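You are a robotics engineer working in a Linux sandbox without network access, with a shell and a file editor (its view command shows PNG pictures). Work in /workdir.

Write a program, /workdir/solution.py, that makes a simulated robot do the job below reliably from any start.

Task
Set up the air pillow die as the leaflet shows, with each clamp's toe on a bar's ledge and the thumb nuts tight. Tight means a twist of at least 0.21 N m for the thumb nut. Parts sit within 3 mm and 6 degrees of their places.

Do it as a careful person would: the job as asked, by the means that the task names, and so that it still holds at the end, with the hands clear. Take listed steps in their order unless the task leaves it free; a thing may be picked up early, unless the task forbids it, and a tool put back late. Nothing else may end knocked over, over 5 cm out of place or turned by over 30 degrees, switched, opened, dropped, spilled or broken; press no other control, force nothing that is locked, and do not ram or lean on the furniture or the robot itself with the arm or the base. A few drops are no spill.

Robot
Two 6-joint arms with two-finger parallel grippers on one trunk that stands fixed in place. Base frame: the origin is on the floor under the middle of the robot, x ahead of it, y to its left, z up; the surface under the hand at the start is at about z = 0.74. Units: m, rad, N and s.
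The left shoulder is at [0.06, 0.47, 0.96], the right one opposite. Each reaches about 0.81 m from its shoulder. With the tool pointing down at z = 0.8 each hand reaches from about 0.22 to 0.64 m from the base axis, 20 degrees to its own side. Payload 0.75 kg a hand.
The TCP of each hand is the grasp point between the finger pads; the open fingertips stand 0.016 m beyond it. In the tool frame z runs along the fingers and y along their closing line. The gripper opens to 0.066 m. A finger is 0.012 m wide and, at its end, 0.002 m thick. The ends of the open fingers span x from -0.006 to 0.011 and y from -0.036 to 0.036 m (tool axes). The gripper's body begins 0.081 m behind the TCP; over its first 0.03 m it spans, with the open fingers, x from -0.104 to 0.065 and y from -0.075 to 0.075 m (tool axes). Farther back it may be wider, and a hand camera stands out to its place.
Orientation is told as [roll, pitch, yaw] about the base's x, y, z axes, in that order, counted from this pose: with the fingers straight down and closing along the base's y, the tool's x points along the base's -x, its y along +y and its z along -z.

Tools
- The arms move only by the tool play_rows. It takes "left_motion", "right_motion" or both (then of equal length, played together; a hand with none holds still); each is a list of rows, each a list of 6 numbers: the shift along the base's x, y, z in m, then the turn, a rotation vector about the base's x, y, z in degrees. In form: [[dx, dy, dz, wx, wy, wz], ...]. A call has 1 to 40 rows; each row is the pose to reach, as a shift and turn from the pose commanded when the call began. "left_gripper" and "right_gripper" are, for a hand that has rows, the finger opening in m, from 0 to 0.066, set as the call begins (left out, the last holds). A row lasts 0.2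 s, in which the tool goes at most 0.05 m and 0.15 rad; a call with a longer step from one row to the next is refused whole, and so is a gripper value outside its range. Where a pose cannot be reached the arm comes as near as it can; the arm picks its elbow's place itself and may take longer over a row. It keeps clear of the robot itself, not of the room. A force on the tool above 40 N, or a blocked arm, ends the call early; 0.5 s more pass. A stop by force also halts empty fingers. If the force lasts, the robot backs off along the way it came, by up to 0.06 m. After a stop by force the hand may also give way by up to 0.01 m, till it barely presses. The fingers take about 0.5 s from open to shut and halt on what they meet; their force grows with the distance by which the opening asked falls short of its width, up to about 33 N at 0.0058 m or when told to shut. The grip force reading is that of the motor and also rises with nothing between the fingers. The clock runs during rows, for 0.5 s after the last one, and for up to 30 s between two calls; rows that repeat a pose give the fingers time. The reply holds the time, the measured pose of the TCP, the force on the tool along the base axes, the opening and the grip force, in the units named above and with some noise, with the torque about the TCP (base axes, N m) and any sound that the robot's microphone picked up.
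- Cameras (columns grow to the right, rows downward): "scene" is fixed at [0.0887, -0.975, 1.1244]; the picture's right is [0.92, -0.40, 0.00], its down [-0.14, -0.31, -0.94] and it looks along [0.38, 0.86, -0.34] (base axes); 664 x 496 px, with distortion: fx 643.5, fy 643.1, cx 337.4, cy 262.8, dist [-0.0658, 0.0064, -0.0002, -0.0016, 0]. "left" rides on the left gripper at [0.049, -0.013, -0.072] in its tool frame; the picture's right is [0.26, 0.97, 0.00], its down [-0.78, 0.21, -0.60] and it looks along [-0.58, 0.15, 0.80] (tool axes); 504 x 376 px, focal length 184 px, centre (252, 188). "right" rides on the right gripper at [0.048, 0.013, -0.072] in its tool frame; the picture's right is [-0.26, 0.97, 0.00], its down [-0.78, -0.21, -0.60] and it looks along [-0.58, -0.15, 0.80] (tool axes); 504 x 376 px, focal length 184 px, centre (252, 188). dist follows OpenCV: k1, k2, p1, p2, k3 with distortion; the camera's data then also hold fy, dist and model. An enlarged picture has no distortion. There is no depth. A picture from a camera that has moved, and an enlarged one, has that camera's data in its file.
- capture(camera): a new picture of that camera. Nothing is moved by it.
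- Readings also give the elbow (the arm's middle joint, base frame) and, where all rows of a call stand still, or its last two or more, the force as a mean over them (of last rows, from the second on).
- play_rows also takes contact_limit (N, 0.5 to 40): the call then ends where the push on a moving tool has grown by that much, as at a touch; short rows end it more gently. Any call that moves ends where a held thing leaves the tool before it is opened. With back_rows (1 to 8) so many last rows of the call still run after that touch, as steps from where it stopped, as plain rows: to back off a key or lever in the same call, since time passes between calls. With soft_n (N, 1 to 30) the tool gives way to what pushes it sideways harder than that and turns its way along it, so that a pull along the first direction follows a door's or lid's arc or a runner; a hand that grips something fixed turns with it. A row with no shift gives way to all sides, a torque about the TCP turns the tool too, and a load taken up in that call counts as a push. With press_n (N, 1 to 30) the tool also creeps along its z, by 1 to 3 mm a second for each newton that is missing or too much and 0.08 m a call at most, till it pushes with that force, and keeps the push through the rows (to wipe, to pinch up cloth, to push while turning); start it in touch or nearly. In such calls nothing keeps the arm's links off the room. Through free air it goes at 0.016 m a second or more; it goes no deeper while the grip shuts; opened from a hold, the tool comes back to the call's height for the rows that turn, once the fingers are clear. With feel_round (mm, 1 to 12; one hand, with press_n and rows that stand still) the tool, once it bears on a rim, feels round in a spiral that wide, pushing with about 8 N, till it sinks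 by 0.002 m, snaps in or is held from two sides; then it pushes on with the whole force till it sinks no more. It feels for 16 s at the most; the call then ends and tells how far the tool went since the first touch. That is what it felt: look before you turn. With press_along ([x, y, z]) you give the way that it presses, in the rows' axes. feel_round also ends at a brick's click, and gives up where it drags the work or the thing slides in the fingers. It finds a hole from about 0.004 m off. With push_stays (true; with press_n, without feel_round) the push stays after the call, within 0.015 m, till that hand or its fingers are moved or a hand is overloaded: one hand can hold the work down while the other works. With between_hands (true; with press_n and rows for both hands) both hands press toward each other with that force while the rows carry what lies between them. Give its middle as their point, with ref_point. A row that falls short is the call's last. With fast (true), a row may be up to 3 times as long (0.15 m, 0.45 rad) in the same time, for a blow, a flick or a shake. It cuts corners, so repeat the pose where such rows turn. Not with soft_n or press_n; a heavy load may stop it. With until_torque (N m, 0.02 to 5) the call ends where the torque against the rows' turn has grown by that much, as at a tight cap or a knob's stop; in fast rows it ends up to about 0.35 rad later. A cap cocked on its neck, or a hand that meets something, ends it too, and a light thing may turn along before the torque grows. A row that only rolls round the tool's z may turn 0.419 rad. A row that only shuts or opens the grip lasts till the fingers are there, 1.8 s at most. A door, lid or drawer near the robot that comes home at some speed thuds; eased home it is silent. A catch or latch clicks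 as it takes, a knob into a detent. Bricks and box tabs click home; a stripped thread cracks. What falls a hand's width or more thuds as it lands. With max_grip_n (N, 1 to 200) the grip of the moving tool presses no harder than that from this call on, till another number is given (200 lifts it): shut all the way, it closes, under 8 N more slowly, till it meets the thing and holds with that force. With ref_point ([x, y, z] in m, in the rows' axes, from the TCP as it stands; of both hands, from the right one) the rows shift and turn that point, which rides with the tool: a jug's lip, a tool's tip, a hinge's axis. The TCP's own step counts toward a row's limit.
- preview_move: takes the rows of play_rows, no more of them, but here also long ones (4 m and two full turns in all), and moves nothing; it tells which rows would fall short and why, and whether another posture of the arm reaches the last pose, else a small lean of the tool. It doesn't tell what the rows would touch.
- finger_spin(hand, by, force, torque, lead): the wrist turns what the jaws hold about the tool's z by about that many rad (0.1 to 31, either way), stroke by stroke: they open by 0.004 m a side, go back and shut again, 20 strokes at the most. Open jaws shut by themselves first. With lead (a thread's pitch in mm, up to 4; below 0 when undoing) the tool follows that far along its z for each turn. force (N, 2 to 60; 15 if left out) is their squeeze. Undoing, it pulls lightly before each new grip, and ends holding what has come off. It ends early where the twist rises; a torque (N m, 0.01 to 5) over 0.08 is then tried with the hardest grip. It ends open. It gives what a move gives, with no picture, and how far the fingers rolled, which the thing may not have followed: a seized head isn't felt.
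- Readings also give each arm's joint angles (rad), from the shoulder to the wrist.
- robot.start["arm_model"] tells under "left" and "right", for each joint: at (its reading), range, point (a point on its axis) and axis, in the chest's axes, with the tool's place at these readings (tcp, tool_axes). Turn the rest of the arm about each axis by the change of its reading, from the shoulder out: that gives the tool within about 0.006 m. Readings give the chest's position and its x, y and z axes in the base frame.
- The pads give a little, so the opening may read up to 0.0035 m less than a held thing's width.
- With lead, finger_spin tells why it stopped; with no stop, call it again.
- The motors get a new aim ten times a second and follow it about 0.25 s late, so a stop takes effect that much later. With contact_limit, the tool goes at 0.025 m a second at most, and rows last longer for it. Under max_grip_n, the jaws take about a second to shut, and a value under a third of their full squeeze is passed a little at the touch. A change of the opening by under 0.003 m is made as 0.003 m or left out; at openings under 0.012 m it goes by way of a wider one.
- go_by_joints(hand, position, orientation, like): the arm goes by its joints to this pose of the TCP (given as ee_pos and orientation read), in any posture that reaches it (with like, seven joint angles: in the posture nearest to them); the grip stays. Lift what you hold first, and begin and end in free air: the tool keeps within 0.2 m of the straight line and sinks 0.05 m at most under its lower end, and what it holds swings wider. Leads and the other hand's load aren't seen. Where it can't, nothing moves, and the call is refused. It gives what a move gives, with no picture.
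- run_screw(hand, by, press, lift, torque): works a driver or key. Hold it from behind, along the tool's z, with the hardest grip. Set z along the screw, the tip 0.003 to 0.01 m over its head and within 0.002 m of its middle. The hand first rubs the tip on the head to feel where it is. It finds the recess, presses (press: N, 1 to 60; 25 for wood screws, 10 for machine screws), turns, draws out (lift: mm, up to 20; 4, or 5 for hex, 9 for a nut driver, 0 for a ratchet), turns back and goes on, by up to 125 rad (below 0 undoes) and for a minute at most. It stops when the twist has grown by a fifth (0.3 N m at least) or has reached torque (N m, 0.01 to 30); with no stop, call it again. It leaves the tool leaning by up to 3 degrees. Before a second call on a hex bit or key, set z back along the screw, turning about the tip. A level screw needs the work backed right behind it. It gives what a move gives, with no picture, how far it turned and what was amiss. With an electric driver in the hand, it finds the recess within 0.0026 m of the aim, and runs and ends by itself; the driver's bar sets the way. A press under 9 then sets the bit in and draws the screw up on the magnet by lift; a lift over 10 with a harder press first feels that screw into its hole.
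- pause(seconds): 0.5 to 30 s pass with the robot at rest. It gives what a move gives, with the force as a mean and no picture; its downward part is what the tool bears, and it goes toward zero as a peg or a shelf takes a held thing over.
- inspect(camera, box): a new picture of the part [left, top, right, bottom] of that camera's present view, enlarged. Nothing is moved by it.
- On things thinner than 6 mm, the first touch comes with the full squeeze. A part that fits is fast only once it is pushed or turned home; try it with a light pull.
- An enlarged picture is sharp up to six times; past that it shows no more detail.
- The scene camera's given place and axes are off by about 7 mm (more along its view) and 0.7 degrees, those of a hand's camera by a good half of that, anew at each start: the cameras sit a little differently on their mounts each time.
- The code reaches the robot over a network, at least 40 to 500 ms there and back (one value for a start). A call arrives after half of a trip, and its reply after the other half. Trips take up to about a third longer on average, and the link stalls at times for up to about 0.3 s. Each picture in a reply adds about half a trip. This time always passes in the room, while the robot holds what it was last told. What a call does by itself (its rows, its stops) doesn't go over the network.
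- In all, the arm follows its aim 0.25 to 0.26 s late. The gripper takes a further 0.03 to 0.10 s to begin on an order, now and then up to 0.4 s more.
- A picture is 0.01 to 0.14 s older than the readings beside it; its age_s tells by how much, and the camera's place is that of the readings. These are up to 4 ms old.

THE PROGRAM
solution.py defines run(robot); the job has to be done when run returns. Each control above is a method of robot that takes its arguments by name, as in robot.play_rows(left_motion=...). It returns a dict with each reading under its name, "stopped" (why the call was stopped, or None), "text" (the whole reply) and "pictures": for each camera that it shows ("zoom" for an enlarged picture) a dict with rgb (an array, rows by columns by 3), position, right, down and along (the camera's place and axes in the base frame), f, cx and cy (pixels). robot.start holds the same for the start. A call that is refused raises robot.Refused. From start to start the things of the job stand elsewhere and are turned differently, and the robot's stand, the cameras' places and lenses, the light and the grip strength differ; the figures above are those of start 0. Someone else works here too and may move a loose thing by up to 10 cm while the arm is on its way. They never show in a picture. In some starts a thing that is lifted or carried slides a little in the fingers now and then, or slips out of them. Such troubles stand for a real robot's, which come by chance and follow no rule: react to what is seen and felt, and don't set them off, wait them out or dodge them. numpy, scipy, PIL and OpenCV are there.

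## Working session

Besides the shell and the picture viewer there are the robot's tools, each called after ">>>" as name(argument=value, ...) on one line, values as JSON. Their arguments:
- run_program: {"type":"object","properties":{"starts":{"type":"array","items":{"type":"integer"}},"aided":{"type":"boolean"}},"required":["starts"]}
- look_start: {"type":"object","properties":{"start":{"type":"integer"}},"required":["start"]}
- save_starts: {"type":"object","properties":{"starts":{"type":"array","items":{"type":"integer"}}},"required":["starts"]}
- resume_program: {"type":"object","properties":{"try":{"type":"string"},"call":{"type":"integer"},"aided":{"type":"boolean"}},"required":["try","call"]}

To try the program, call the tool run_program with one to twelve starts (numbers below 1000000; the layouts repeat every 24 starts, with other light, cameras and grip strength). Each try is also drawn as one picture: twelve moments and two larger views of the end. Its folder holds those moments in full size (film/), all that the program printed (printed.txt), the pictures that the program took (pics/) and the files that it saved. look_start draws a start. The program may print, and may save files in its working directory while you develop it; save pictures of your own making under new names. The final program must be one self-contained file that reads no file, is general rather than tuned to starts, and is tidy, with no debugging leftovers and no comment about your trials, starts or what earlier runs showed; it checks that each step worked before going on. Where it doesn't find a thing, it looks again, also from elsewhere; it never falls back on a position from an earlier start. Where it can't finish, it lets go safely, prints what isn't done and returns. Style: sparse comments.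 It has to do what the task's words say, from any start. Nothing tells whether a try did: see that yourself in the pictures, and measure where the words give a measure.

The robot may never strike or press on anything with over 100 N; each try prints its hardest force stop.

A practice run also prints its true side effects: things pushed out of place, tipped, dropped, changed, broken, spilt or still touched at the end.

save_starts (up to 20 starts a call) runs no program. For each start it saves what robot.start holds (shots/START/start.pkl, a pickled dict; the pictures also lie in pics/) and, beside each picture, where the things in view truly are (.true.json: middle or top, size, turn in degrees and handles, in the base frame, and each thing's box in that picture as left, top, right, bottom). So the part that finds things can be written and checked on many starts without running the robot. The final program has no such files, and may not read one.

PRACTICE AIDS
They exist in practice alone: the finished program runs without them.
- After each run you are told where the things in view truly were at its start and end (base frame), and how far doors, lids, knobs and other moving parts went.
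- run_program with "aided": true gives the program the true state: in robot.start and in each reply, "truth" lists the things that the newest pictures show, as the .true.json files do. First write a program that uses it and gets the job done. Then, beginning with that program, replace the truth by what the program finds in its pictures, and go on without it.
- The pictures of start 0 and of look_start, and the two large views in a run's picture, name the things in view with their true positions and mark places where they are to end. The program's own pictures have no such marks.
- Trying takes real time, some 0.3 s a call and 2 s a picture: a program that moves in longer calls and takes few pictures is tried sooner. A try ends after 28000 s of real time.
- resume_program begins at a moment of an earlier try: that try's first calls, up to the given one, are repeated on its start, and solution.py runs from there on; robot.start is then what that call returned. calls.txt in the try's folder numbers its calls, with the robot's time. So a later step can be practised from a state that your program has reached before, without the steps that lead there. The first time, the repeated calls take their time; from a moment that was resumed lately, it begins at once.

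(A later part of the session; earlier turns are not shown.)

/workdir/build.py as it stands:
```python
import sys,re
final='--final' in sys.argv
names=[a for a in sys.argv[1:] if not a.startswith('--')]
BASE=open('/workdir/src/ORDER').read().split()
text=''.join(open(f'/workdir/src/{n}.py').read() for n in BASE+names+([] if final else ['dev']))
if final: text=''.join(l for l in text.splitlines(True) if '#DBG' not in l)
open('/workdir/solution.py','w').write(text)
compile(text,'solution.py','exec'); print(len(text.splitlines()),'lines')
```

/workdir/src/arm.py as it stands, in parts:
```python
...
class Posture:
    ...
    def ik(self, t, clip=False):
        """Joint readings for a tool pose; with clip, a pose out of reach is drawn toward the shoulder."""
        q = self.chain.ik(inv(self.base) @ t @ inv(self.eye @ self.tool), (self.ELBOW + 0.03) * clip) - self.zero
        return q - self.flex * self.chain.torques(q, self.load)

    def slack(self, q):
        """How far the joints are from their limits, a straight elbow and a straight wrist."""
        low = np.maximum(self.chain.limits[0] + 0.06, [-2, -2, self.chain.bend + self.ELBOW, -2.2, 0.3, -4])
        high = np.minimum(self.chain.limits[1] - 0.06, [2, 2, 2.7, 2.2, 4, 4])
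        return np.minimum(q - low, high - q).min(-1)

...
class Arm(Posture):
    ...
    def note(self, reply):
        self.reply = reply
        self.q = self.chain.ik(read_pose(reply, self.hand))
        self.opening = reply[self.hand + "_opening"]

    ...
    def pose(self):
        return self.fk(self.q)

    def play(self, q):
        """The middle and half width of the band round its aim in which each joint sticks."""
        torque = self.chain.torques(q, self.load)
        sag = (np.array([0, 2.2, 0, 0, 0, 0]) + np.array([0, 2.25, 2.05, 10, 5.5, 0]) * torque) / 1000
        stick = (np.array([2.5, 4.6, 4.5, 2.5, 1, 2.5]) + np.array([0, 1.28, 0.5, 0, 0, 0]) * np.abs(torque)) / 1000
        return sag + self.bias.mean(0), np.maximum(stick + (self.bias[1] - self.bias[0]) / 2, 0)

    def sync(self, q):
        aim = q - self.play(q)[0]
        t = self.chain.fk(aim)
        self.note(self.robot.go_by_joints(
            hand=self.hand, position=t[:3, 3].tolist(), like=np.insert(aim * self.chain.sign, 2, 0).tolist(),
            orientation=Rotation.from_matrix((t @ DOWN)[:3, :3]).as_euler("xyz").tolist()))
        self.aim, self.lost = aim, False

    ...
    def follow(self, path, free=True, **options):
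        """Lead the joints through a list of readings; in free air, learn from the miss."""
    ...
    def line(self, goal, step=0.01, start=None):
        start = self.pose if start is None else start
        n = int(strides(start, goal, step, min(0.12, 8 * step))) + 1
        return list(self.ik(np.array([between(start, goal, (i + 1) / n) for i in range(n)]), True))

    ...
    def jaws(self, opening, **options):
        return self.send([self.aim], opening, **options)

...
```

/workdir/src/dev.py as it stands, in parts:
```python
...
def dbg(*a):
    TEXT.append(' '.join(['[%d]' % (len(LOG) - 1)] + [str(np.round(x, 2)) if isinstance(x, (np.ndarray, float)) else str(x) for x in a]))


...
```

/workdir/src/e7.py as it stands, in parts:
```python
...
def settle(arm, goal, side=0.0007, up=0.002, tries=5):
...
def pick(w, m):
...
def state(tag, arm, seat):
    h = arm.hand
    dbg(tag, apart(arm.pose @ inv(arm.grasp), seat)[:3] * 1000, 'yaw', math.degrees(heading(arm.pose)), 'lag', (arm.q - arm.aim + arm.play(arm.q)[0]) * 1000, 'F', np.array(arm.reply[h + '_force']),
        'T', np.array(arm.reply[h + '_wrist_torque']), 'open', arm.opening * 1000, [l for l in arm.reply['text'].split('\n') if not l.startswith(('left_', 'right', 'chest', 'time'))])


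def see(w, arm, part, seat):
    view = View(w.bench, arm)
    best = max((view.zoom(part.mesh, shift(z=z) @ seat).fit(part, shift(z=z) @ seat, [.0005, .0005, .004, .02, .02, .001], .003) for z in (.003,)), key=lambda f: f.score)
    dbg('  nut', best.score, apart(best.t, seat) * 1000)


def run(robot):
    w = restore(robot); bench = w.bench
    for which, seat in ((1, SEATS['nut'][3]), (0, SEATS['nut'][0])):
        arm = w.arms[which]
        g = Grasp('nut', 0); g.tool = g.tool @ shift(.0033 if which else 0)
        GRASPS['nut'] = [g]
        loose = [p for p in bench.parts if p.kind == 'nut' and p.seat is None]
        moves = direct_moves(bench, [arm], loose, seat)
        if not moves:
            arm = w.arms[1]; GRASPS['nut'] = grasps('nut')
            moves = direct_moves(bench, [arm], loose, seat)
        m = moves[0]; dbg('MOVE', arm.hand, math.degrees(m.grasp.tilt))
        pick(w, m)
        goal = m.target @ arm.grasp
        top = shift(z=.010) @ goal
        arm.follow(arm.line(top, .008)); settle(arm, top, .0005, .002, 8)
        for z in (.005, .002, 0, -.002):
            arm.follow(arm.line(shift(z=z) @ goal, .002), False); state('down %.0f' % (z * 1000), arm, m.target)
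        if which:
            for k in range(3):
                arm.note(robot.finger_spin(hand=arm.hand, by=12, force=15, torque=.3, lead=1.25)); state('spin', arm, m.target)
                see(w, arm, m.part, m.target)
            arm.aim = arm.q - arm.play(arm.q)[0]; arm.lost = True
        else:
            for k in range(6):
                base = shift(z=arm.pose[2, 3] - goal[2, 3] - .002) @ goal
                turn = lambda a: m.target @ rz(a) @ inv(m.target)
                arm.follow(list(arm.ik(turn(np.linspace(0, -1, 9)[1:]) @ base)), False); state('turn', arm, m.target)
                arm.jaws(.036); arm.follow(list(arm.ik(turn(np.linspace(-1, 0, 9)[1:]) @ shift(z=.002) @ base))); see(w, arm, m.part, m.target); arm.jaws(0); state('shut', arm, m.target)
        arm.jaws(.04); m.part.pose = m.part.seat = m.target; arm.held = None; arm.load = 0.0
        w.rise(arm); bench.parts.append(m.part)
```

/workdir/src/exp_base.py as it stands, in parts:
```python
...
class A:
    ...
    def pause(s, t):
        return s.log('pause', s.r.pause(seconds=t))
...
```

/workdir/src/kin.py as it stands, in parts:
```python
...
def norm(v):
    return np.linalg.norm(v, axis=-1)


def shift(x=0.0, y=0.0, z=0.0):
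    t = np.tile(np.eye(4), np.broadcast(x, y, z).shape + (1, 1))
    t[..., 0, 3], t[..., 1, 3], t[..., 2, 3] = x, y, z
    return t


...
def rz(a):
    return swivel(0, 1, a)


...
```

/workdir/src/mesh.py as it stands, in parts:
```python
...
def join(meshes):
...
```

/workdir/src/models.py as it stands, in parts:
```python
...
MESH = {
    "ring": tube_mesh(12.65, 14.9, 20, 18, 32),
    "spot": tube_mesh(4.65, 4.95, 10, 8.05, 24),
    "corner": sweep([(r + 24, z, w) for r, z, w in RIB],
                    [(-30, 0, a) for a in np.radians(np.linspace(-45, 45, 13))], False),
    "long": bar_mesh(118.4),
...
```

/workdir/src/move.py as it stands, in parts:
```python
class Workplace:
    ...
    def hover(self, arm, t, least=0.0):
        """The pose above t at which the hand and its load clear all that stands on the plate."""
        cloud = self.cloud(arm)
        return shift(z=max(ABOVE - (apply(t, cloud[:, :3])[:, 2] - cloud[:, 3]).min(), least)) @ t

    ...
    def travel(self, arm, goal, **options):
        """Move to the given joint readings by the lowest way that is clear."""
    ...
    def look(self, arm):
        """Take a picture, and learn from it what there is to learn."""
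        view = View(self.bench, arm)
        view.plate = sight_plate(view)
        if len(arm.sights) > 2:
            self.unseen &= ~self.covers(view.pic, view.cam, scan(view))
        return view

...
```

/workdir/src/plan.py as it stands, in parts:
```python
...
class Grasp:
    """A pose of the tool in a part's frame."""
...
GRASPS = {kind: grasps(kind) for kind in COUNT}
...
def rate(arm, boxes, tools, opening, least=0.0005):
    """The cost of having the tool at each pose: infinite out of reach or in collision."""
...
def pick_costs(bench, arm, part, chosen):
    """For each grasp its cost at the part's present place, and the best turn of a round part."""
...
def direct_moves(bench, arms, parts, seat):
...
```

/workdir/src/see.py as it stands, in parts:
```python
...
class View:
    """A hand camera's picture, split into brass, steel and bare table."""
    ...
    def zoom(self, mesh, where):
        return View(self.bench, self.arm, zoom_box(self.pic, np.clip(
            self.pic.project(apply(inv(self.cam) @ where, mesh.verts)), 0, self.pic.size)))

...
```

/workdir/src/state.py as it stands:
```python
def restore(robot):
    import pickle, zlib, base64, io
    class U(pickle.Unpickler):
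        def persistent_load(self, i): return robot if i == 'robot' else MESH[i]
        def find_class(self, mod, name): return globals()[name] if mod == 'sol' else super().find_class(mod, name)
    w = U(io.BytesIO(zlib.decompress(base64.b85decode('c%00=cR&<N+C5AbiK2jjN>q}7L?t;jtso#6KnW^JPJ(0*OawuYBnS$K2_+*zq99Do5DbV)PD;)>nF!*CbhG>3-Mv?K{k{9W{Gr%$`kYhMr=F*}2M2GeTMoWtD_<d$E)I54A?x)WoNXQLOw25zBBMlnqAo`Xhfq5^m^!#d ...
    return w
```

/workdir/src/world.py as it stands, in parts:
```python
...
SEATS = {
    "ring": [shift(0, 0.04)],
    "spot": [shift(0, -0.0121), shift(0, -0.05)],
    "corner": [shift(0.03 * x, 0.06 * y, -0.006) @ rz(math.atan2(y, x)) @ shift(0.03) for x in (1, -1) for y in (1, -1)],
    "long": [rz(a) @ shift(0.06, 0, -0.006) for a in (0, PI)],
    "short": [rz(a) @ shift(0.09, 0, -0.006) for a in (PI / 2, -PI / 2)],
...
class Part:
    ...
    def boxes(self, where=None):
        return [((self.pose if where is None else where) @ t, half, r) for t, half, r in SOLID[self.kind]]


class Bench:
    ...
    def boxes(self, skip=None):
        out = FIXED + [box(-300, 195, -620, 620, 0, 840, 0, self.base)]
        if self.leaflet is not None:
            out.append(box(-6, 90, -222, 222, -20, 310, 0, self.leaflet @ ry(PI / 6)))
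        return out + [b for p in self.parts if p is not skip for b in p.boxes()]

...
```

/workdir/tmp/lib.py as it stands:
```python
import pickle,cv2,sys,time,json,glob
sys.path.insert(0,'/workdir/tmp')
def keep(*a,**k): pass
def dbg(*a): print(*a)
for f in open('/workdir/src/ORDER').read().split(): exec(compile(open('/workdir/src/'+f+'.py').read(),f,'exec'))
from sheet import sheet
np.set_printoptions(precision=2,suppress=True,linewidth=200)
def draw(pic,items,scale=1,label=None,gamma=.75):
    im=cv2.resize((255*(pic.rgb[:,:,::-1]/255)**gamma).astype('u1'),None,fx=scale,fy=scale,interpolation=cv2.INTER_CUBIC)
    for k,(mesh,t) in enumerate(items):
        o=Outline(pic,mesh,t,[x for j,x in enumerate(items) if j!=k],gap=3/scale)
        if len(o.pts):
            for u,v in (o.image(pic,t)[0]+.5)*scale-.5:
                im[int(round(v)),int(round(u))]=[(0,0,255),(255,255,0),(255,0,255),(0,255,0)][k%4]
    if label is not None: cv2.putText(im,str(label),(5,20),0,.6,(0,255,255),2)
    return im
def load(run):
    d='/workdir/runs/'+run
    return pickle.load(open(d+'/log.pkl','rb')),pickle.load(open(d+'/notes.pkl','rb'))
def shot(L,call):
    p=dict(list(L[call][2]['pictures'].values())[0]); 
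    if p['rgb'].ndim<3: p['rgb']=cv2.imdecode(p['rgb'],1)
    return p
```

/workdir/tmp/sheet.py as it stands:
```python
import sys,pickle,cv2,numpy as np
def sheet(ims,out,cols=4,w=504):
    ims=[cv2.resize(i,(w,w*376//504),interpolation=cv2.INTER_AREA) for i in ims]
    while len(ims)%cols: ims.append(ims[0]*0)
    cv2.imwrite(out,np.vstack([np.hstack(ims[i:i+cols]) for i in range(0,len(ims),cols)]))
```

View /workdir/start0/pics/000_scene.png

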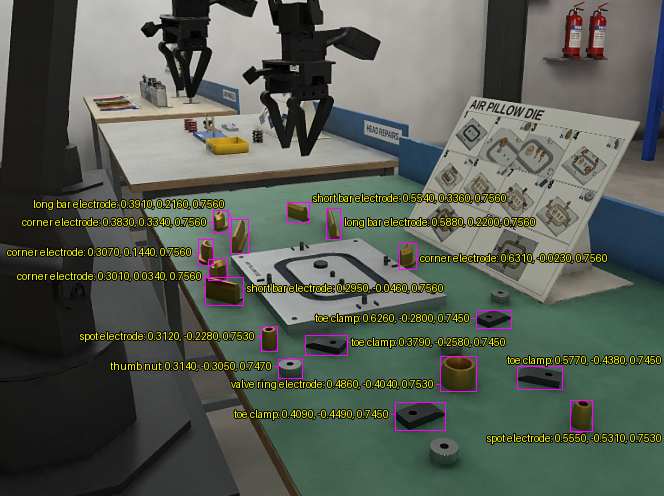

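```bash
cd /workdir; python - <<'E'
s=open('src/e7.py').read()
s=s[:s.index('def run(robot)')]
s=s.replace("(arm.q - arm.aim + arm.play(arm.q)[0])","(arm.q - arm.aim - arm.play(arm.q)[0])")
s+='''def run(robot):
    w = restore(robot); bench = w.bench
    seat, arm = SEATS['nut'][3], w.arms[1]
    dbg(arm.chain.limits, arm.chain.hand)
    g = Grasp('nut', 0); g.tool = g.tool @ shift(.0033)
    GRASPS['nut'] = [g]
    loose = [p for p in bench.parts if p.kind == 'nut' and p.seat is None]
    m = direct_moves(bench, [arm], loose, seat)[0]
    pick(w, m)
    angles = np.radians(np.arange(-360, 361, 5))
    q = arm.ik(seat @ rz(angles) @ g.tool)
    ok = arm.slack(q) > .03
    k = np.argmin(np.abs(q[:, 5]) + .01 * np.abs(angles)); lo = hi = k
    while ok[lo - 1] and abs(q[lo - 1, 5] - q[lo, 5]) < 1: lo -= 1
    while ok[hi + 1] and abs(q[hi + 1, 5] - q[hi, 5]) < 1: hi += 1
    lo, hi = angles[lo], angles[hi]; dbg('range', lo, hi)
    tool = lambda a, z, t=g.tool: seat @ shift(z=z) @ rz(a) @ t
    w.travel(arm, arm.ik(w.hover(arm, tool(hi, 0, arm.grasp))))
    w.look(arm)
    top = tool(hi, .010, arm.grasp)
    arm.follow(arm.line(top, .008)); settle(arm, top, .0005, .002, 8)
    arm.load = 0.0
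    arm.follow(arm.line(tool(hi, .003, arm.grasp), .002), False); state('down', arm, seat)
    z, grasp = .0057, arm.grasp
    for k in range(8):
        a = np.linspace(hi, lo, int((hi - lo) / .135) + 2)[1:]
        zs = np.maximum(z + (a - hi) * .0002, 0)
        done = arm.follow(list(arm.ik(tool(a, zs - .001 * (k == 0), grasp))), False, until_torque=.15); state('turn', arm, seat)
        dbg('   q6', arm.q[5])
        if not done:
            break
        z = zs[-1]; grasp = arm.grasp = g.tool
        arm.jaws(.038); state('open', arm, seat)
        arm.follow(list(arm.ik(tool(a[::-1], z))) + [arm.ik(tool(hi, z))]); settle(arm, tool(hi, z), .0008, .001); see(w, arm, m.part, seat)
        arm.jaws(0); state('shut', arm, seat)
    see(w, arm, m.part, seat)
    arm.note(robot.pause(seconds=.5)); state('pause', arm, seat)
    arm.jaws(.038); state('open', arm, seat)
'''
open('src/e8.py','w').write(s)
E
python build.py state e8
```

```text
1448 lines
```

>>> resume_program(try="014_start1", call=344, aided=true)

```text
start 1: the program ran to its end; ended at 710 s after 62 calls; force stops 0; side effects: none; picture: runs/016_start1/film.png
truly, at the start (base frame, m): corner electrode middle [0.672, 0.356, 0.756], turned -139.0 degrees; corner electrode middle [0.534, 0.408, 0.756], turned 151.0 degrees; corner electrode middle [0.515, 0.523, 0.756], turned 56.0 degrees; corner electrode middle [0.612, 0.243, 0.756], turned -129.0 degrees; long bar electrode middle [0.365, 0.527, 0.756], turned 76.0 degrees; toe clamp middle [0.467, -0.201, 0.745], turned -77.0 degrees; short bar electrode middle [0.314, 0.308, 0.756], turned -118.0 degrees; toe clamp middle [0.464, -0.108, 0.745], turned 10.0 degrees; long bar electrode middle [0.247, 0.141, 0.756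], turned 50.0 degrees; toe clamp middle [0.34, -0.306, 0.745], turned 74.0 degrees; short bar electrode middle [0.342, 0.407, 0.756], turned 130.0 degrees; toe clamp middle [0.259, 0.041, 0.745], turned -114.0 degrees; valve ring electrode middle [0.365, -0.132, 0.753], turned 55.0 degrees; spot electrode middle [0.246, -0.06, 0.753], turned 157.0 degrees; spot electrode middle [0.506, -0.281, 0.753], turned 47.0 degrees; thumb nut middle [0.628, -0.354, 0.747], turned -10.0 degrees
truly, at the end (base frame, m): corner electrode middle [0.672, 0.356, 0.756], turned -139.0 degrees; corner electrode middle [0.369, 0.181, 0.766], turned 90.0 degrees; corner electrode middle [0.471, 0.181, 0.766], turned 0.0 degrees; corner electrode middle [0.368, 0.019, 0.766], turned 180.0 degrees; long bar electrode middle [0.483, 0.101, 0.766], turned -90.0 degrees; toe clamp middle [0.467, -0.201, 0.745], turned -77.0 degrees; short bar electrode middle [0.421, 0.193, 0.766], turned 0.0 degrees; toe clamp middle [0.464, -0.108, 0.745], turned 10.0 degrees; long bar electrode middle [0.247, 0.141, 0.756], turned 50.0 degrees; toe clamp middle [0.421, -0.021, 0.761], turned 180.0 degrees; short bar electrode middle [0.421, 0.006, 0.766], turned 180.0 degrees; toe clamp middle [0.512, 0.099, 0.761], turned -89.0 degrees; valve ring electrode middle [0.421, 0.14, 0.769], turned 15.0 degrees; spot electrode middle [0.42, 0.088, 0.769], turned -84.0 degrees; spot electrode middle [0.42, 0.05, 0.769], turned 37.0 degrees; thumb nut middle [0.628, -0.354, 0.747], turned -10.0 degrees
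calls 63 real 108 cpu 1
```

```bash
cd /workdir; cat runs/016*/dbg.txt | cut -c1-300; ls runs/016*; python - <<'E'
exec(open('/workdir/tmp/lib.py').read())
L,N=load('016_start1')
for i,c in enumerate(L):
    if c[0]=='inspect': print(i,[t for t in c[2].get('truth',[]) if 'nut' in str(t)])
E
```

```text
[0] [[-3.05 -1.82  0.03 -3.05 -1.83 -3.05]
 [ 3.05  1.22  3.11  3.05  2.2   3.05]] 0.2
[3]   seen 0.83 178 [ 0.73  0.82  0.08 -0.86 -0.48 -0.  ]
[4]   settle 0 [-0.04 -0.71  0.24 -1.93  0.34  0.51]
[6]   settle 1 [-0.3  -0.55  0.44 -0.68  1.38  2.15]
[7]   closed 26.1
[11]   inhand 0.81 156 [-0.92 -0.01 -0.21  0.34  5.11 -1.07] 26.1
[11] range -0.44 5.32
[14]   settle 0 [-0.17 -0.08 -0.92 -1.25 -1.46 -1.81]
[15] down [-0.39  0.27  5.36] yaw 35.06 lag [ 0.72 -2.28 -3.75 -2.33  5.06  1.62] F [-0.9  0.   0.3] T [ 0.06 -0.21  0.02] open 26.1 []
[17] turn [-0.35  0.21  4.25] yaw 65.11 lag [ -0.29   5.13 -12.13  -0.22  10.77  -0.62] F [ 8.2 10.9  2.1] T [ 0.02  0.36 -0.04] open 26.1 []
[17]    q6 2.88
[18] open [ 0.66 -0.84  2.46] yaw 65.09 lag [ 0.27  3.51 -1.85  0.23  0.24  0.14] F [ 8.3  8.5 -1.6] T [-0.19  0.09 -0.02] open 38.0 []
[21]   settle 1 [ 0.09  0.41  0.71  1.88 -1.69  3.81]
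[23]   nut 0.78 [-0.38  0.26  4.21 12.08  0.38  0.04]
[24] shut [-0.46  0.14  5.35] yaw 35.22 lag [ 0.68 -2.53  2.54 -0.4  -3.18 -2.74] F [-1.4 -0.8 -0.6] T [ 0.16  0.12 -0.03] open 26.1 []
[26] turn [-0.33  0.11  4.06] yaw 65.26 lag [-0.04  2.55 -7.53  1.08  6.85 -4.85] F [-4.2 -4.7  0. ] T [ 0.23 -0.3   0.05] open 26.1 []
[26]    q6 2.88
[27] open [0.24 0.67 4.14] yaw 64.86 lag [ 0.19  2.18 -7.06 -3.33  6.92  3.7 ] F [ 2.6  4.8 -0.6] T [-0.04  0.1   0.  ] open 38.0 []
[29]   settle 0 [ 0.18 -0.09 -0.44 -2.23  0.42 -1.14]
[31]   nut 0.78 [-0.01  0.19  3.17 11.22  1.07  0.04]
[32] shut [-0.15  0.12  3.04] yaw 34.99 lag [ 1.86  1.85 -2.42 -3.74  1.29  2.54] F [-0.5 -0.5 -0.5] T [ 0.29  0.04 -0.01] open 26.1 []
[34] turn [-0.2   0.15  1.95] yaw 65.14 lag [ 0.54  3.2  -5.45 -1.03  3.68 -1.47] F [ 8.8 10.1  0.6] T [-0.19  0.29  0.02] open 26.1 []
[34]    q6 2.88
[35] open [ 0.24 -0.6   2.56] yaw 65.15 lag [ 1.    1.71 -4.58 -0.82  7.51 -1.18] F [-4.6 -4.7 -1.6] T [ 0.16 -0.18  0.02] open 38.0 []
[42]   settle 4 [-0.42 -0.87 -0.18 -0.54  1.51  1.67]
[44]   nut 0.78 [-0.06  0.17  2.03 11.89  2.08  0.03]
[45] shut [ 0.42 -0.63  2.36] yaw 35.27 lag [ 1.18 -1.68  2.99 -1.54  0.82 -3.56] F [-6.3 -9.4  0.3] T [0.37 0.03 0.03] open 26.1 []
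[47] turn [ 0.3  -0.25  0.95] yaw 65.13 lag [ 0.54 -0.05  0.53 -1.09  0.99 -1.29] F [6.3 9.  2.4] T [-0.17  0.32  0.  ] open 26.1 []
[47]    q6 2.88
[48] open [ 0.83 -0.67  1.85] yaw 65.02 lag [ 0.73 -2.57  2.42 -1.64  3.64  0.99] F [-5.  -5.9 -0.6] T [ 0.13 -0.19  0.01] open 38.0 []
[53]   settle 3 [-0.32 -0.58 -0.13 -3.34  1.97  1.76]
[55]   nut 0.76 [-0.52  0.28  0.71 11.82  2.41  0.03]
[56] shut [ 0.42 -0.51  1.25] yaw 35.09 lag [ 0.68 -2.28  4.02 -1.4  -0.74 -0.19] F [7.4 8.4 2.2] T [-0.15  0.29  0.  ] open 26.1 []
[58] STOP stopped in row 10 (right hand): the torque grew by the amount asked; the commanded pose is now the measured one
[58] turn [0.2 0.4 0.5] yaw 154.5 lag [-0.  0. -0.  0.  0.  0.] F [-6.4 -7.5  1. ] T [ 0.1  -0.19 -0.35] open 26.1 ['stopped in row 10 (right hand): the torque grew by the amount asked; the commanded pose is now the measured one']
[58]    q6 1.33
[60]   nut 0.75 [ 0.06 -0.11 -0.19 -5.17 -3.3   0.  ]
[61] pause [0.2  0.51 0.5 ] yaw 155.25 lag [ -0.19  -0.18   0.36   0.14  -0.69 -13.21] F [-5.1 -6.3  0.3] T [ 0.19 -0.24 -0.23] open 26.1 []
[62] open [-0.14  0.38  0.51] yaw 156.74 lag [ -0.49   0.22  -0.5    2.49  -0.69 -40.27] F [3.3 3.3 0.1] T [-0.21  0.09 -0.02] open 38.0 []
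calls.txt
dbg.txt
film
film.png
log.pkl
notes.pkl
pics
printed.txt
solution.py
3 [{'name': 'thumb nut', 'centre': [0.628, -0.354, 0.747], 'size': [0.028, 0.028, 0.014], 'yaw': -10.0, 'tilt': 0, 'foot_top_z': [0.74, 0.754]}]
11 [{'name': 'thumb nut', 'centre': [0.628, -0.354, 0.747], 'size': [0.028, 0.028, 0.014], 'yaw': -10.0, 'tilt': 0, 'foot_top_z': [0.74, 0.754]}]
23 [{'name': 'thumb nut', 'centre': [0.628, -0.354, 0.747], 'size': [0.028, 0.028, 0.014], 'yaw': -10.0, 'tilt': 0, 'foot_top_z': [0.74, 0.754]}]
31 [{'name': 'thumb nut', 'centre': [0.628, -0.354, 0.747], 'size': [0.028, 0.028, 0.014], 'yaw': -10.0, 'tilt': 0, 'foot_top_z': [0.74, 0.754]}]
44 [{'name': 'thumb nut', 'centre': [0.628, -0.354, 0.747], 'size': [0.028, 0.028, 0.014], 'yaw': -10.0, 'tilt': 0, 'foot_top_z': [0.74, 0.754]}]
55 [{'name': 'thumb nut', 'centre': [0.628, -0.354, 0.747], 'size': [0.028, 0.028, 0.014], 'yaw': -10.0, 'tilt': 0, 'foot_top_z': [0.74, 0.754]}]
60 [{'name': 'thumb nut', 'centre': [0.628, -0.354, 0.747], 'size': [0.028, 0.028, 0.014], 'yaw': -10.0, 'tilt': 0, 'foot_top_z': [0.74, 0.754]}]
```

```bash
cd /workdir; python tmp/snap.py 016_start1 62; python - <<'E'
s=open('src/e8.py').read()
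s=s[:s.index('def run(robot)')]
s+='''def run(robot):
    w = restore(robot); bench = w.bench
    seat, arm = SEATS['nut'][3], w.arms[1]
    g = Grasp('nut', 0); g.tool = g.tool @ shift(.0033)
    tool = lambda a, z=0, t=g.tool: seat @ shift(z=z) @ rz(a) @ t
    arm.sync(arm.ik(tool(1.2, .002)))
    arm.follow(list(arm.ik(tool(np.linspace(1.2, 4, 22)))))
    a = 4.0
    settle(arm, tool(a), .0006, .001)
    for force in (10, 15, 22, 200):
        arm.jaws(0, max_grip_n=force); state('shut %d' % force, arm, seat); dbg('grip', arm.reply['right_finger_force'])
        for k in range(8):
            b = a - (.03 if k < 6 else .15)
            arm.follow(list(arm.ik(tool(np.linspace(a, b, 3)[1:]))), False); a = b
            state('turn %.2f' % a, arm, seat)
        View(bench, arm).zoom(MESH['nut'], seat)
        arm.jaws(.038); state('open', arm, seat)
'''
open('src/e9.py','w').write(s)
E
python build.py state e9
```

```text
state at 62 [('clamp', False), ('clamp', False), ('nut', False), ('corner', False), ('nut', False), ('nut', False), ('ring', True), ('spot', True), ('spot', True), ('corner', True), ('corner', True), ('corner', True), ('long', True), ('short', True), ('short', True), ('clamp', True), ('clamp', True)] right
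1427 lines
```

>>> resume_program(try="016_start1", call=62)

```text
start 1: the program ran to its end; ended at 190 s after 52 calls; force stops 0; side effects: none; picture: runs/017_start1/film.png
truly, at the start (base frame, m): corner electrode middle [0.672, 0.356, 0.756], turned -139.0 degrees; corner electrode middle [0.534, 0.408, 0.756], turned 151.0 degrees; corner electrode middle [0.515, 0.523, 0.756], turned 56.0 degrees; corner electrode middle [0.612, 0.243, 0.756], turned -129.0 degrees; long bar electrode middle [0.365, 0.527, 0.756], turned 76.0 degrees; toe clamp middle [0.467, -0.201, 0.745], turned -77.0 degrees; short bar electrode middle [0.314, 0.308, 0.756], turned -118.0 degrees; toe clamp middle [0.464, -0.108, 0.745], turned 10.0 degrees; long bar electrode middle [0.247, 0.141, 0.756], turned 50.0 degrees; toe clamp middle [0.34, -0.306, 0.745], turned 74.0 degrees; short bar electrode middle [0.342, 0.407, 0.756], turned 130.0 degrees; toe clamp middle [0.259, 0.041, 0.745], turned -114.0 degrees; valve ring electrode middle [0.365, -0.132, 0.753], turned 55.0 degrees; spot electrode middle [0.246, -0.06, 0.753], turned 157.0 degrees; spot electrode middle [0.506, -0.281, 0.753], turned 47.0 degrees; thumb nut middle [0.628, -0.354, 0.747], turned -10.0 degrees
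truly, at the end (base frame, m): corner electrode middle [0.672, 0.356, 0.756], turned -139.0 degrees; corner electrode middle [0.534, 0.408, 0.756], turned 151.0 degrees; corner electrode middle [0.515, 0.523, 0.756], turned 56.0 degrees; corner electrode middle [0.612, 0.243, 0.756], turned -129.0 degrees; long bar electrode middle [0.365, 0.527, 0.756], turned 76.0 degrees; toe clamp middle [0.467, -0.201, 0.745], turned -77.0 degrees; short bar electrode middle [0.314, 0.308, 0.756], turned -118.0 degrees; toe clamp middle [0.464, -0.108, 0.745], turned 10.0 degrees; long bar electrode middle [0.247, 0.141, 0.756], turned 50.0 degrees; toe clamp middle [0.34, -0.306, 0.745], turned 74.0 degrees; short bar electrode middle [0.342, 0.407, 0.756], turned 130.0 degrees; toe clamp middle [0.259, 0.041, 0.745], turned -114.0 degrees; valve ring electrode middle [0.365, -0.132, 0.753], turned 55.0 degrees; spot electrode middle [0.246, -0.06, 0.753], turned 157.0 degrees; spot electrode middle [0.506, -0.281, 0.753], turned 47.0 degrees; thumb nut middle [0.628, -0.354, 0.747], turned -10.0 degrees
calls 53 real 43 cpu 1
```

```bash
cd /workdir; wc -l runs/016*/calls.txt; head -3 runs/016*/calls.txt | cut -c1-200; tail -3 runs/016*/calls.txt | cut -c1-200
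```

```text
406 runs/016_start1/calls.txt
1 1.6 s go_by_joints
2 3.7 s go_by_joints
3 4.7 s play_rows
404 707.0 s inspect
405 708.5 s pause
406 709.7 s play_rows
```

>>> resume_program(try="016_start1", call=406)

```text
start 1: the program ran to its end; ended at 786 s after 51 calls; force stops 0; side effects: none; picture: runs/018_start1/film.png
truly, at the start (base frame, m): corner electrode middle [0.672, 0.356, 0.756], turned -139.0 degrees; corner electrode middle [0.534, 0.408, 0.756], turned 151.0 degrees; corner electrode middle [0.515, 0.523, 0.756], turned 56.0 degrees; corner electrode middle [0.612, 0.243, 0.756], turned -129.0 degrees; long bar electrode middle [0.365, 0.527, 0.756], turned 76.0 degrees; toe clamp middle [0.467, -0.201, 0.745], turned -77.0 degrees; short bar electrode middle [0.314, 0.308, 0.756], turned -118.0 degrees; toe clamp middle [0.464, -0.108, 0.745], turned 10.0 degrees; long bar electrode middle [0.247, 0.141, 0.756], turned 50.0 degrees; toe clamp middle [0.34, -0.306, 0.745], turned 74.0 degrees; short bar electrode middle [0.342, 0.407, 0.756], turned 130.0 degrees; toe clamp middle [0.259, 0.041, 0.745], turned -114.0 degrees; valve ring electrode middle [0.365, -0.132, 0.753], turned 55.0 degrees; spot electrode middle [0.246, -0.06, 0.753], turned 157.0 degrees; spot electrode middle [0.506, -0.281, 0.753], turned 47.0 degrees; thumb nut middle [0.628, -0.354, 0.747], turned -10.0 degrees
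truly, at the end (base frame, m): corner electrode middle [0.672, 0.356, 0.756], turned -139.0 degrees; corner electrode middle [0.369, 0.181, 0.766], turned 90.0 degrees; corner electrode middle [0.471, 0.181, 0.766], turned 0.0 degrees; corner electrode middle [0.368, 0.019, 0.766], turned 180.0 degrees; long bar electrode middle [0.483, 0.101, 0.766], turned -90.0 degrees; toe clamp middle [0.467, -0.201, 0.745], turned -77.0 degrees; short bar electrode middle [0.421, 0.193, 0.766], turned 0.0 degrees; toe clamp middle [0.464, -0.108, 0.745], turned 10.0 degrees; long bar electrode middle [0.247, 0.141, 0.756], turned 50.0 degrees; toe clamp middle [0.421, -0.021, 0.761], turned 180.0 degrees; short bar electrode middle [0.421, 0.006, 0.766], turned 180.0 degrees; toe clamp middle [0.512, 0.099, 0.761], turned -89.0 degrees; valve ring electrode middle [0.421, 0.14, 0.769], turned 15.0 degrees; spot electrode middle [0.42, 0.088, 0.769], turned -84.0 degrees; spot electrode middle [0.42, 0.05, 0.769], turned 37.0 degrees; thumb nut middle [0.628, -0.354, 0.747], turned -10.0 degrees
calls 52 real 74 cpu 1
```

```bash
cd /workdir; cat runs/018*/dbg.txt | cut -c1-300; python - <<'E'
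exec(open('/workdir/tmp/lib.py').read())
L,N=load('018_start1')
print(L[-1][2]['text']); print(L[-1][2].keys())
E
```

```text
[3]   settle 1 [ 0.29  0.51  0.15  1.58 -1.82  0.94]
[4] shut 10 [-0.19  0.36  0.76] yaw -40.64 lag [-0.26  2.18 -6.95 -0.25  6.63 -3.35] F [5.7 6.8 3.3] T [-0.21  0.27 -0.01] open 27.4 []
[4] grip 8.5
[5] turn 3.97 [0.08 0.42 0.75] yaw -42.19 lag [-0.2  -1.89  1.12 -0.47 -0.87 -6.09] F [-4.5 -6.  -0.7] T [ 0.15 -0.21  0.07] open 27.4 []
[6] turn 3.94 [0.1  0.33 0.67] yaw -44.02 lag [-0.62  1.84 -6.07  1.21  6.41 -5.44] F [-5.8 -7.3  0.2] T [ 0.18 -0.23  0.07] open 27.4 []
[7] turn 3.91 [-0.04  0.18  0.74] yaw -45.58 lag [ 0.55 -5.28  7.97 -2.07 -7.39 -5.67] F [-6.9 -8.6  0.3] T [ 0.18 -0.19  0.01] open 27.4 []
[8] turn 3.88 [-0.29 -0.08  0.66] yaw -47.18 lag [-0.2  -4.61  6.91  1.73 -6.6  -9.63] F [ 2.   1.9 -1.4] T [-0.13  0.02  0.07] open 27.4 []
[9] turn 3.85 [-0.14  0.07  0.76] yaw -49.12 lag [ 1.04  1.88 -6.44 -2.1   6.81 -3.62] F [-6.1 -7.1  0.4] T [ 0.15 -0.2   0.07] open 27.1 []
[10] turn 3.82 [-0.22  0.06  0.67] yaw -51.36 lag [-0.23 -0.28 -1.79  1.09  1.82  3.41] F [4.6 6.7 0. ] T [-0.28  0.13 -0.03] open 27.1 []
[11] turn 3.67 [0.86 1.2  0.74] yaw -58.75 lag [ -1.04  -0.2   -2.04  -3.58   2.7  -17.29] F [2.5 2.6 1.1] T [-0.16  0.02  0.17] open 26.7 []
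[12] turn 3.52 [2.55 1.55 0.57] yaw -67.57 lag [ -5.3   -0.3   -1.44   0.85   6.81 -18.69] F [1.6 1.8 1.6] T [-0.09 -0.04  0.15] open 27.1 []
[15] open [0.7  0.98 0.65] yaw -68.67 lag [-1.76 -2.08  1.85 -1.03 -1.2   4.54] F [ 2.9  3.5 -1.1] T [-0.05  0.13  0.01] open 38.0 []
[16] shut 15 [0.41 0.44 2.16] yaw -68.14 lag [-1.11 -3.39 -0.88  0.14  4.34 -4.3 ] F [5.7 7.2 2.9] T [-0.22  0.3  -0.06] open 27.4 []
[16] grip 12.5
[17] turn 3.49 [0.12 0.07 1.15] yaw -69.98 lag [ 0.21 -2.49  0.94 -1.51  1.08 -0.41] F [-3.6 -5.1 -0.3] T [ 0.22 -0.29  0.06] open 27.4 []
[18] turn 3.46 [-0.15  0.05  1.06] yaw -71.36 lag [-0.88 -2.83  1.91  2.15 -0.89 -8.3 ] F [3.2 2.6 0.4] T [-0.02  0.2  -0.02] open 27.4 []
[19] turn 3.43 [ 0.01 -0.01  1.15] yaw -72.79 lag [  0.43  -3.52   3.01  -1.13  -1.13 -11.17] F [-5.  -5.4 -0.8] T [ 0.11 -0.18  0.11] open 27.4 []
[20] turn 3.40 [-0.19 -0.03  1.05] yaw -74.8 lag [ 0.1  -2.16  0.62 -0.7   0.43 -6.24] F [-3.4 -4.2  0.5] T [ 0.13 -0.19  0.07] open 27.4 []
[21] turn 3.37 [-0.41 -0.11  0.74] yaw -76.69 lag [ 0.37 -2.89  3.17 -0.71 -3.14 -2.79] F [-2.3 -3.7  0.5] T [ 0.15 -0.24  0.  ] open 27.1 []
[22] turn 3.34 [-0.4  -0.12  0.74] yaw -78.24 lag [ 0.99 -2.12  1.61 -1.08 -1.51 -5.58] F [-1.2 -0.7  0.8] T [0.08 0.13 0.  ] open 27.1 []
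[23] turn 3.19 [-0.69 -0.17  0.65] yaw -85.97 lag [  0.9    0.41  -3.13   0.26   2.1  -21.2 ] F [-0.5  0.3 -0.3] T [ 0.12 -0.11  0.21] open 26.4 []
[24] turn 3.04 [0.98 0.13 0.53] yaw -94.17 lag [ -0.14  -2.64   3.42  -3.13   0.52 -28.08] F [2.2 1.9 0.6] T [-0.14 -0.04  0.29] open 27.1 []
[27] open [0.71 0.54 0.64] yaw -95.72 lag [-1.17 -3.17  4.08 -1.05 -2.11 -2.66] F [ 2.6  3.1 -0.5] T [-0.22  0.09  0.02] open 38.0 []
[28] shut 22 [0.75 0.03 0.84] yaw -95.72 lag [-0.07 -3.4   3.86 -2.26  0.05 -1.25] F [-3.5 -4.9  0.4] T [0.16 0.1  0.03] open 27.1 []
[28] grip 19.1
[29] turn 3.01 [ 0.6  -0.    0.85] yaw -96.29 lag [ -0.82  -3.17   3.34   0.81  -0.08 -23.  ] F [-6.7 -8.9 -0.7] T [ 0.14 -0.22  0.23] open 27.1 []
[30] turn 2.98 [0.29 0.05 1.13] yaw -97.95 lag [  1.16  -1.78  -0.41  -4.24   2.8  -20.39] F [4.2 6.5 0.9] T [-0.28  0.03  0.21] open 27.1 []
[31] turn 2.95 [-0.06 -0.09  1.04] yaw -100.3 lag [  0.64  -1.02  -1.17  -1.23   3.28 -10.82] F [-7.5 -8.   0.6] T [ 0.18 -0.28  0.17] open 27.1 []
[32] turn 2.92 [-0.36  0.15  0.63] yaw -102.08 lag [ 1.09 -0.32 -1.59 -2.47  0.83 -8.89] F [-0.6 -1.5 -1. ] T [0.25 0.04 0.12] open 27.1 []
[33] turn 2.89 [-0.63  0.2   0.53] yaw -103.81 lag [ 0.97 -2.78  4.29 -1.49 -6.24 -9.08] F [0.9 0.2 0.1] T [ 0.04 -0.15  0.11] open 27.1 []
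[34] turn 2.86 [-0.62  0.17  0.53] yaw -105.3 lag [  0.79  -1.92   1.96  -0.92  -3.82 -13.49] F [ 1.7  2.  -1.1] T [-0.06 -0.02  0.12] open 27.1 []
[35] turn 2.71 [-0.56  0.33  0.33] yaw -114.29 lag [ 1.08  1.86 -4.9  -2.53  2.4  -5.9 ] F [ 8.5 10.2  2.3] T [-0.11  0.31  0.06] open 26.4 []
[36] turn 2.56 [ 0.22 -0.25  0.42] yaw -121.81 lag [  1.16  -4.33   7.21  -2.95  -4.99 -24.36] F [-0.5 -1.6 -0.3] T [ 0.19 -0.11  0.21] open 26.7 []
[39] open [ 0.26 -0.19  1.32] yaw -123.12 lag [ 1.24 -2.92  1.19 -3.51  2.37 -1.33] F [-5.5 -6.9 -1.1] T [ 0.19 -0.19 -0.01] open 37.6 []
[40] shut 200 [ 0.13 -0.22  1.44] yaw -123.12 lag [ 0.65 -2.5  -0.06 -1.38  3.4  -2.65] F [-5.6 -7.9  0.2] T [ 0.18 -0.22  0.09] open 26.4 []
[40] grip 32.9
[41] turn 2.53 [ 0.23 -0.22  1.44] yaw -123.18 lag [  0.46  -2.83   0.66  -1.12   3.1  -31.79] F [-7.  -9.3 -1.4] T [ 0.17 -0.18  0.29] open 26.4 []
[42] turn 2.50 [ 0.13 -0.21  1.33] yaw -124.09 lag [  0.14  -2.76   0.83  -1.15   2.32 -45.63] F [7.  8.1 3.1] T [-0.22  0.31  0.45] open 26.4 []
[43] turn 2.47 [ 0.33 -0.31  1.33] yaw -125.99 lag [  0.6   -3.72   2.77  -1.44   1.42 -42.47] F [8.3 8.6 2.8] T [-0.23  0.22  0.45] open 26.4 []
[44] turn 2.44 [ 0.56 -0.64  1.33] yaw -127.82 lag [  0.93  -3.44   2.21  -1.82   3.75 -40.08] F [-2.1 -3.2  0.8] T [ 0.11 -0.17  0.43] open 26.7 []
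[45] turn 2.41 [ 1.   -0.99  1.04] yaw -129.7 lag [  1.01  -2.46   1.29  -2.11   6.77 -36.99] F [ 0.7 -0.7  1.2] T [-0.08  0.13  0.41] open 26.7 []
[46] turn 2.38 [ 1.09 -1.14  1.05] yaw -130.96 lag [  0.37  -1.56  -0.56  -0.03   9.36 -46.37] F [-1.8 -2.8  1.1] T [ 0.11 -0.02  0.48] open 26.7 []
[47] turn 2.23 [ 2.11 -3.26  1.17] yaw -140.69 lag [  2.52  -2.75   2.03  -2.15  17.22 -23.59] F [-4.  -4.5  3.8] T [0.14 0.02 0.3 ] open 26.1 []
[48] turn 2.08 [ 2.07 -3.73  0.89] yaw -150.55 lag [ 2.32 -1.92  0.89  1.29 18.67 -3.06] F [-6.3 -6.7  2.5] T [0.1  0.01 0.07] open 26.1 []
[51] open [ 0.13 -1.83  0.85] yaw -150.8 lag [ 2.11 -2.07  1.18  0.69  5.94  1.25] F [-1.7 -1.1  0.6] T [-0.17  0.13  0.  ] open 38.0 []
time_s: 785.9
left_ee_pos: [0.3308, 0.4202, 1.002]
left_orientation: [0.002, -0.005, 0.004]
left_force: [-0.3, 0.2, -0.3]
left_mean force: [-0.26, 0.15, -0.05]
left_wrist_torque: [-0.02, 0.02, -0.01]
left_opening: 0.066
left_finger_force: 0.1
left_joint angles: [0.183, -0.257, 0.0, 2.04, -0.003, 1.354, 0.187]
left_elbow: [0.0421, 0.4729, 1.2649]
right_ee_pos: [0.4183, -0.03, 0.7856]
right_orientation: [-0.026, -0.019, 0.541]
right_force: [-1.7, -1.1, 0.6]
right_mean force: [-3.28, -4.41, 0.57]
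right_wrist_torque: [-0.17, 0.13, 0.0]
right_opening: 0.038
right_finger_force: 0.1
right_joint angles: [0.899, 0.97, 0.0, 0.923, -0.033, 1.241, 0.367]
right_elbow: [0.2349, -0.2499, 1.0813]
right joints allow a turn about the tool's z of: [2.618, -3.316]
chest position: [-0.0, -0.0001, 0.96]
chest axes: [[1.0, 0.0, 0.0], [0.0, 1.0, 0.0], [0.0, 0.0, 1.0]]
dict_keys(['stopped', 'text', 'time_s', 'left_ee_pos', 'left_orientation', 'left_force', 'left_mean force', 'left_wrist_torque', 'left_opening', 'left_finger_force', 'left_joint angles', 'left_elbow', 'right_ee_pos', 'right_orientation', 'right_force', 'right_mean force', 'right_wrist_torque', 'right_opening', 'right_finger_force', 'right_joint angles', 'right_elbow', "right joints allow a turn about the tool's z of", 'chest position', 'chest axes', 'pictures'])
```

```bash
cd /workdir; cat > tmp/t1.py <<'E'
exec(open('/workdir/tmp/lib.py').read())
exec(open('/workdir/src/state.py').read())
w=restore(None); bench=w.bench
print([(p.kind,p.pose[:3,3]*1000) for p in bench.parts if p.seat is None])
seat=SEATS['nut'][0]
for arm in w.arms:
    print(arm.hand,norm((seat[:3,3]-arm.shoulder)[:2]))
    for g in GRASPS['nut']:
        a=np.radians(np.arange(-180,180,5))
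        tools=seat@rz(a)@g.tool
        q=arm.ik(tools); ok=arm.slack(q)>0
        c=rate(arm,bench.boxes(),tools,.033); c2=rate(arm,bench.boxes(),tools,.038)
        print('%4.0f'%math.degrees(g.tilt),''.join('#' if np.isfinite(y) else '+' if np.isfinite(x) else '-' if o else '.' for x,y,o in zip(c,c2,ok)))
    for p in bench.parts:
        if p.kind=='nut': print(pick_costs(bench,arm,p,GRASPS['nut'])[0])
E
python tmp/t1.py
```

```text
[('clamp', array([  41.89, -197.4 ,  -16.35])), ('clamp', array([  56.62, -298.85,  -16.6 ])), ('nut', array([ 161.89, -322.35,  -16.  ])), ('corner', array([251.76, 256.25, -16.49])), ('nut', array([ 207.62, -454.06,  -15.89])), ('nut', array([ -17.05, -501.82,  -15.91]))]
left 0.5941381865688316
   0 ####################...............############################....#####
  10 ...........####################################.........................
  18 ...........###################################..........................
  25 ............##################################..........................
  31 ............#################################...........................
  36 ............##############.....##############...........................
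  41 .............############.......#############...........................
  46 .............#########+++.......###########+............................
  50 ..............#######-----......------------............................
 -10 ###########....................................################...######
 -18 ##########.....................................#################..######
 -25 ##########......................................################..######
 -31 #########.......................................################.#######
 -36 #########.......................................##############.....#####
 -41 ######---........................................########++--.......####
 -46 ##------.........................................######+-----.......---#
 -50 --------..........................................####+-------......----
[inf inf inf inf inf inf inf inf inf inf inf inf inf inf inf inf inf]
[inf inf inf inf inf inf inf inf inf inf inf inf inf inf inf inf inf]
[inf inf inf inf inf inf inf inf inf inf inf inf inf inf inf inf inf]
right 0.7335069749426766
   0 ........................................................................
  10 ........................................................................
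  18 ........................................................................
  25 ........................................................................
  31 ........................................................................
  36 ........................................................................
  41 ........................................................................
  46 ........................................................................
  50 ............................................--..-.......................
 -10 ........................................................................
 -18 ........................................................................
 -25 ........................................................................
 -31 ........................................................................
 -36 ........................................................................
 -41 ........................................................................
 -46 .........-.-............................................................
 -50 ........-...--..........................................................
[0.23 0.05 0.02 0.07 0.13 0.17 0.22 0.27 0.31 0.2  0.17 0.15 0.15 0.16 0.18 0.2   inf]
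[0.24 0.05 0.02 0.07 0.12 0.17 0.22 0.27 0.32 0.2  0.17 0.15 0.15 0.16 0.18 0.2   inf]
[0.03 0.13 0.17 0.2  0.22 0.24 0.25 0.26 0.27 0.   0.   0.   0.01 0.01 0.02 0.04  inf]
```

```bash
cd /workdir; ls shots/9 shots/9/pics; python - <<'E'
import json,glob,collections
c=collections.Counter()
for f in glob.glob('shots/*/pics/*.true.json'):
    d=json.load(open(f))
    for t in (d if isinstance(d,list) else d.get('things',d)): c[t['name']]+=1
print(c)
print(open(glob.glob('shots/9/pics/*scene.true.json')[0]).read()[:600])
import pickle
s=pickle.load(open('shots/9/start.pkl','rb')); print(s['arm_model']['right'])
E
```

```text
shots/9:
pics
start.pkl

shots/9/pics:
000_left.json
000_left.png
000_left.true.json
000_right.json
000_right.png
000_right.true.json
000_scene.json
000_scene.png
000_scene.true.json
Counter({'corner electrode': 480, 'toe clamp': 480, 'long bar electrode': 240, 'short bar electrode': 240, 'spot electrode': 240, 'valve ring electrode': 120, 'thumb nut': 120})
{"time_s": 0.0, "things": [{"name": "corner electrode", "centre": [0.596, 0.466, 0.756], "size": [0.042, 0.042, 0.032], "yaw": -177.0, "tilt": 0, "foot_top_z": [0.74, 0.772], "box": [261, 260, 281, 274]}, {"name": "corner electrode", "centre": [0.734, 0.515, 0.756], "size": [0.042, 0.042, 0.032], "yaw": 47.0, "tilt": 0, "foot_top_z": [0.74, 0.772], "box": [301, 254, 320, 267]}, {"name": "corner electrode", "centre": [0.789, 0.367, 0.756], "size": [0.042, 0.042, 0.032], "yaw": -14.0, "tilt": 0, "foot_top_z": [0.74, 0.772], "box": [343, 262, 362, 276]}, {"name": "corner electrode", "centre": [0.
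{'at': [1.06884, 0.39218, 0.0, 0.96203, 0.00105, 1.80415, 1.06413], 'range': [[-3.05433, 3.05433], [-1.81514, 1.22173], [0.0, 0.0], [0.03491, 3.10669], [-3.05433, 3.05433], [-1.8326, 2.19911], [-3.05433, 3.05433]], 'point': [[0.06, -0.47, -0.0481], [0.06, -0.47, 0.0], [0.06, -0.47, 0.0], [0.1417, -0.3212, 0.2545], [0.2357, -0.15, 0.2974], [0.2827, -0.0644, 0.3189], [0.2817, -0.0659, 0.2142]], 'axis': [[0.0, 0.0, 1.0], [-0.8766, 0.4812, 0.0], [0.0, 0.0, 0.0], [-0.8766, 0.4812, 0.0], [0.47, 0.8561, 0.2148], [-0.8767, 0.481, 0.0009], [-0.0089, -0.0143, -0.9999]], 'slides': [False, False, False, False, False, False, False], 'tcp': [0.2809, -0.0673, 0.1192], 'tool_axes': [[-1.0, -0.004, 0.0082], [-0.0041, 0.9999, -0.0143], [-0.0081, -0.0143, -0.9999]]}
```

>>> look_start(start=9)

```text
time_s: 0.0
left_ee_pos: [0.2989, 0.1881, 1.0839]
left_orientation: [0.009, 0.011, -0.002]
left_force: [-0.5, 0.5, 0.1]
left_wrist_torque: [-0.02, -0.01, -0.02]
left_opening: 0.0661
left_finger_force: 0.2
left_joint angles: [0.866, 0.047, 0.0, 1.436, 0.003, 1.674, 0.864]
left_elbow: [0.1082, 0.4141, 1.2569]
right_ee_pos: [0.2809, -0.0673, 1.0792]
right_orientation: [-0.014, 0.009, 0.003]
right_force: [-0.3, -0.8, -0.1]
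right_wrist_torque: [0.01, -0.01, 0.0]
right_opening: 0.0661
right_finger_force: 0.0
right_joint angles: [1.068, 0.393, 0.0, 0.962, 0.002, 1.805, 1.065]
right_elbow: [0.1419, -0.3211, 1.2141]
chest position: [-0.0, -0.0002, 0.9602]
chest axes: [[1.0, 0.0, 0.0], [0.0, 1.0, 0.0], [0.0, 0.0, 1.0]]
pictures: runs/019_start9/pics/000_scene.png, runs/019_start9/pics/000_right.png, runs/019_start9/pics/000_left.png
```

View /workdir/runs/019_start9/pics/000_scene.png

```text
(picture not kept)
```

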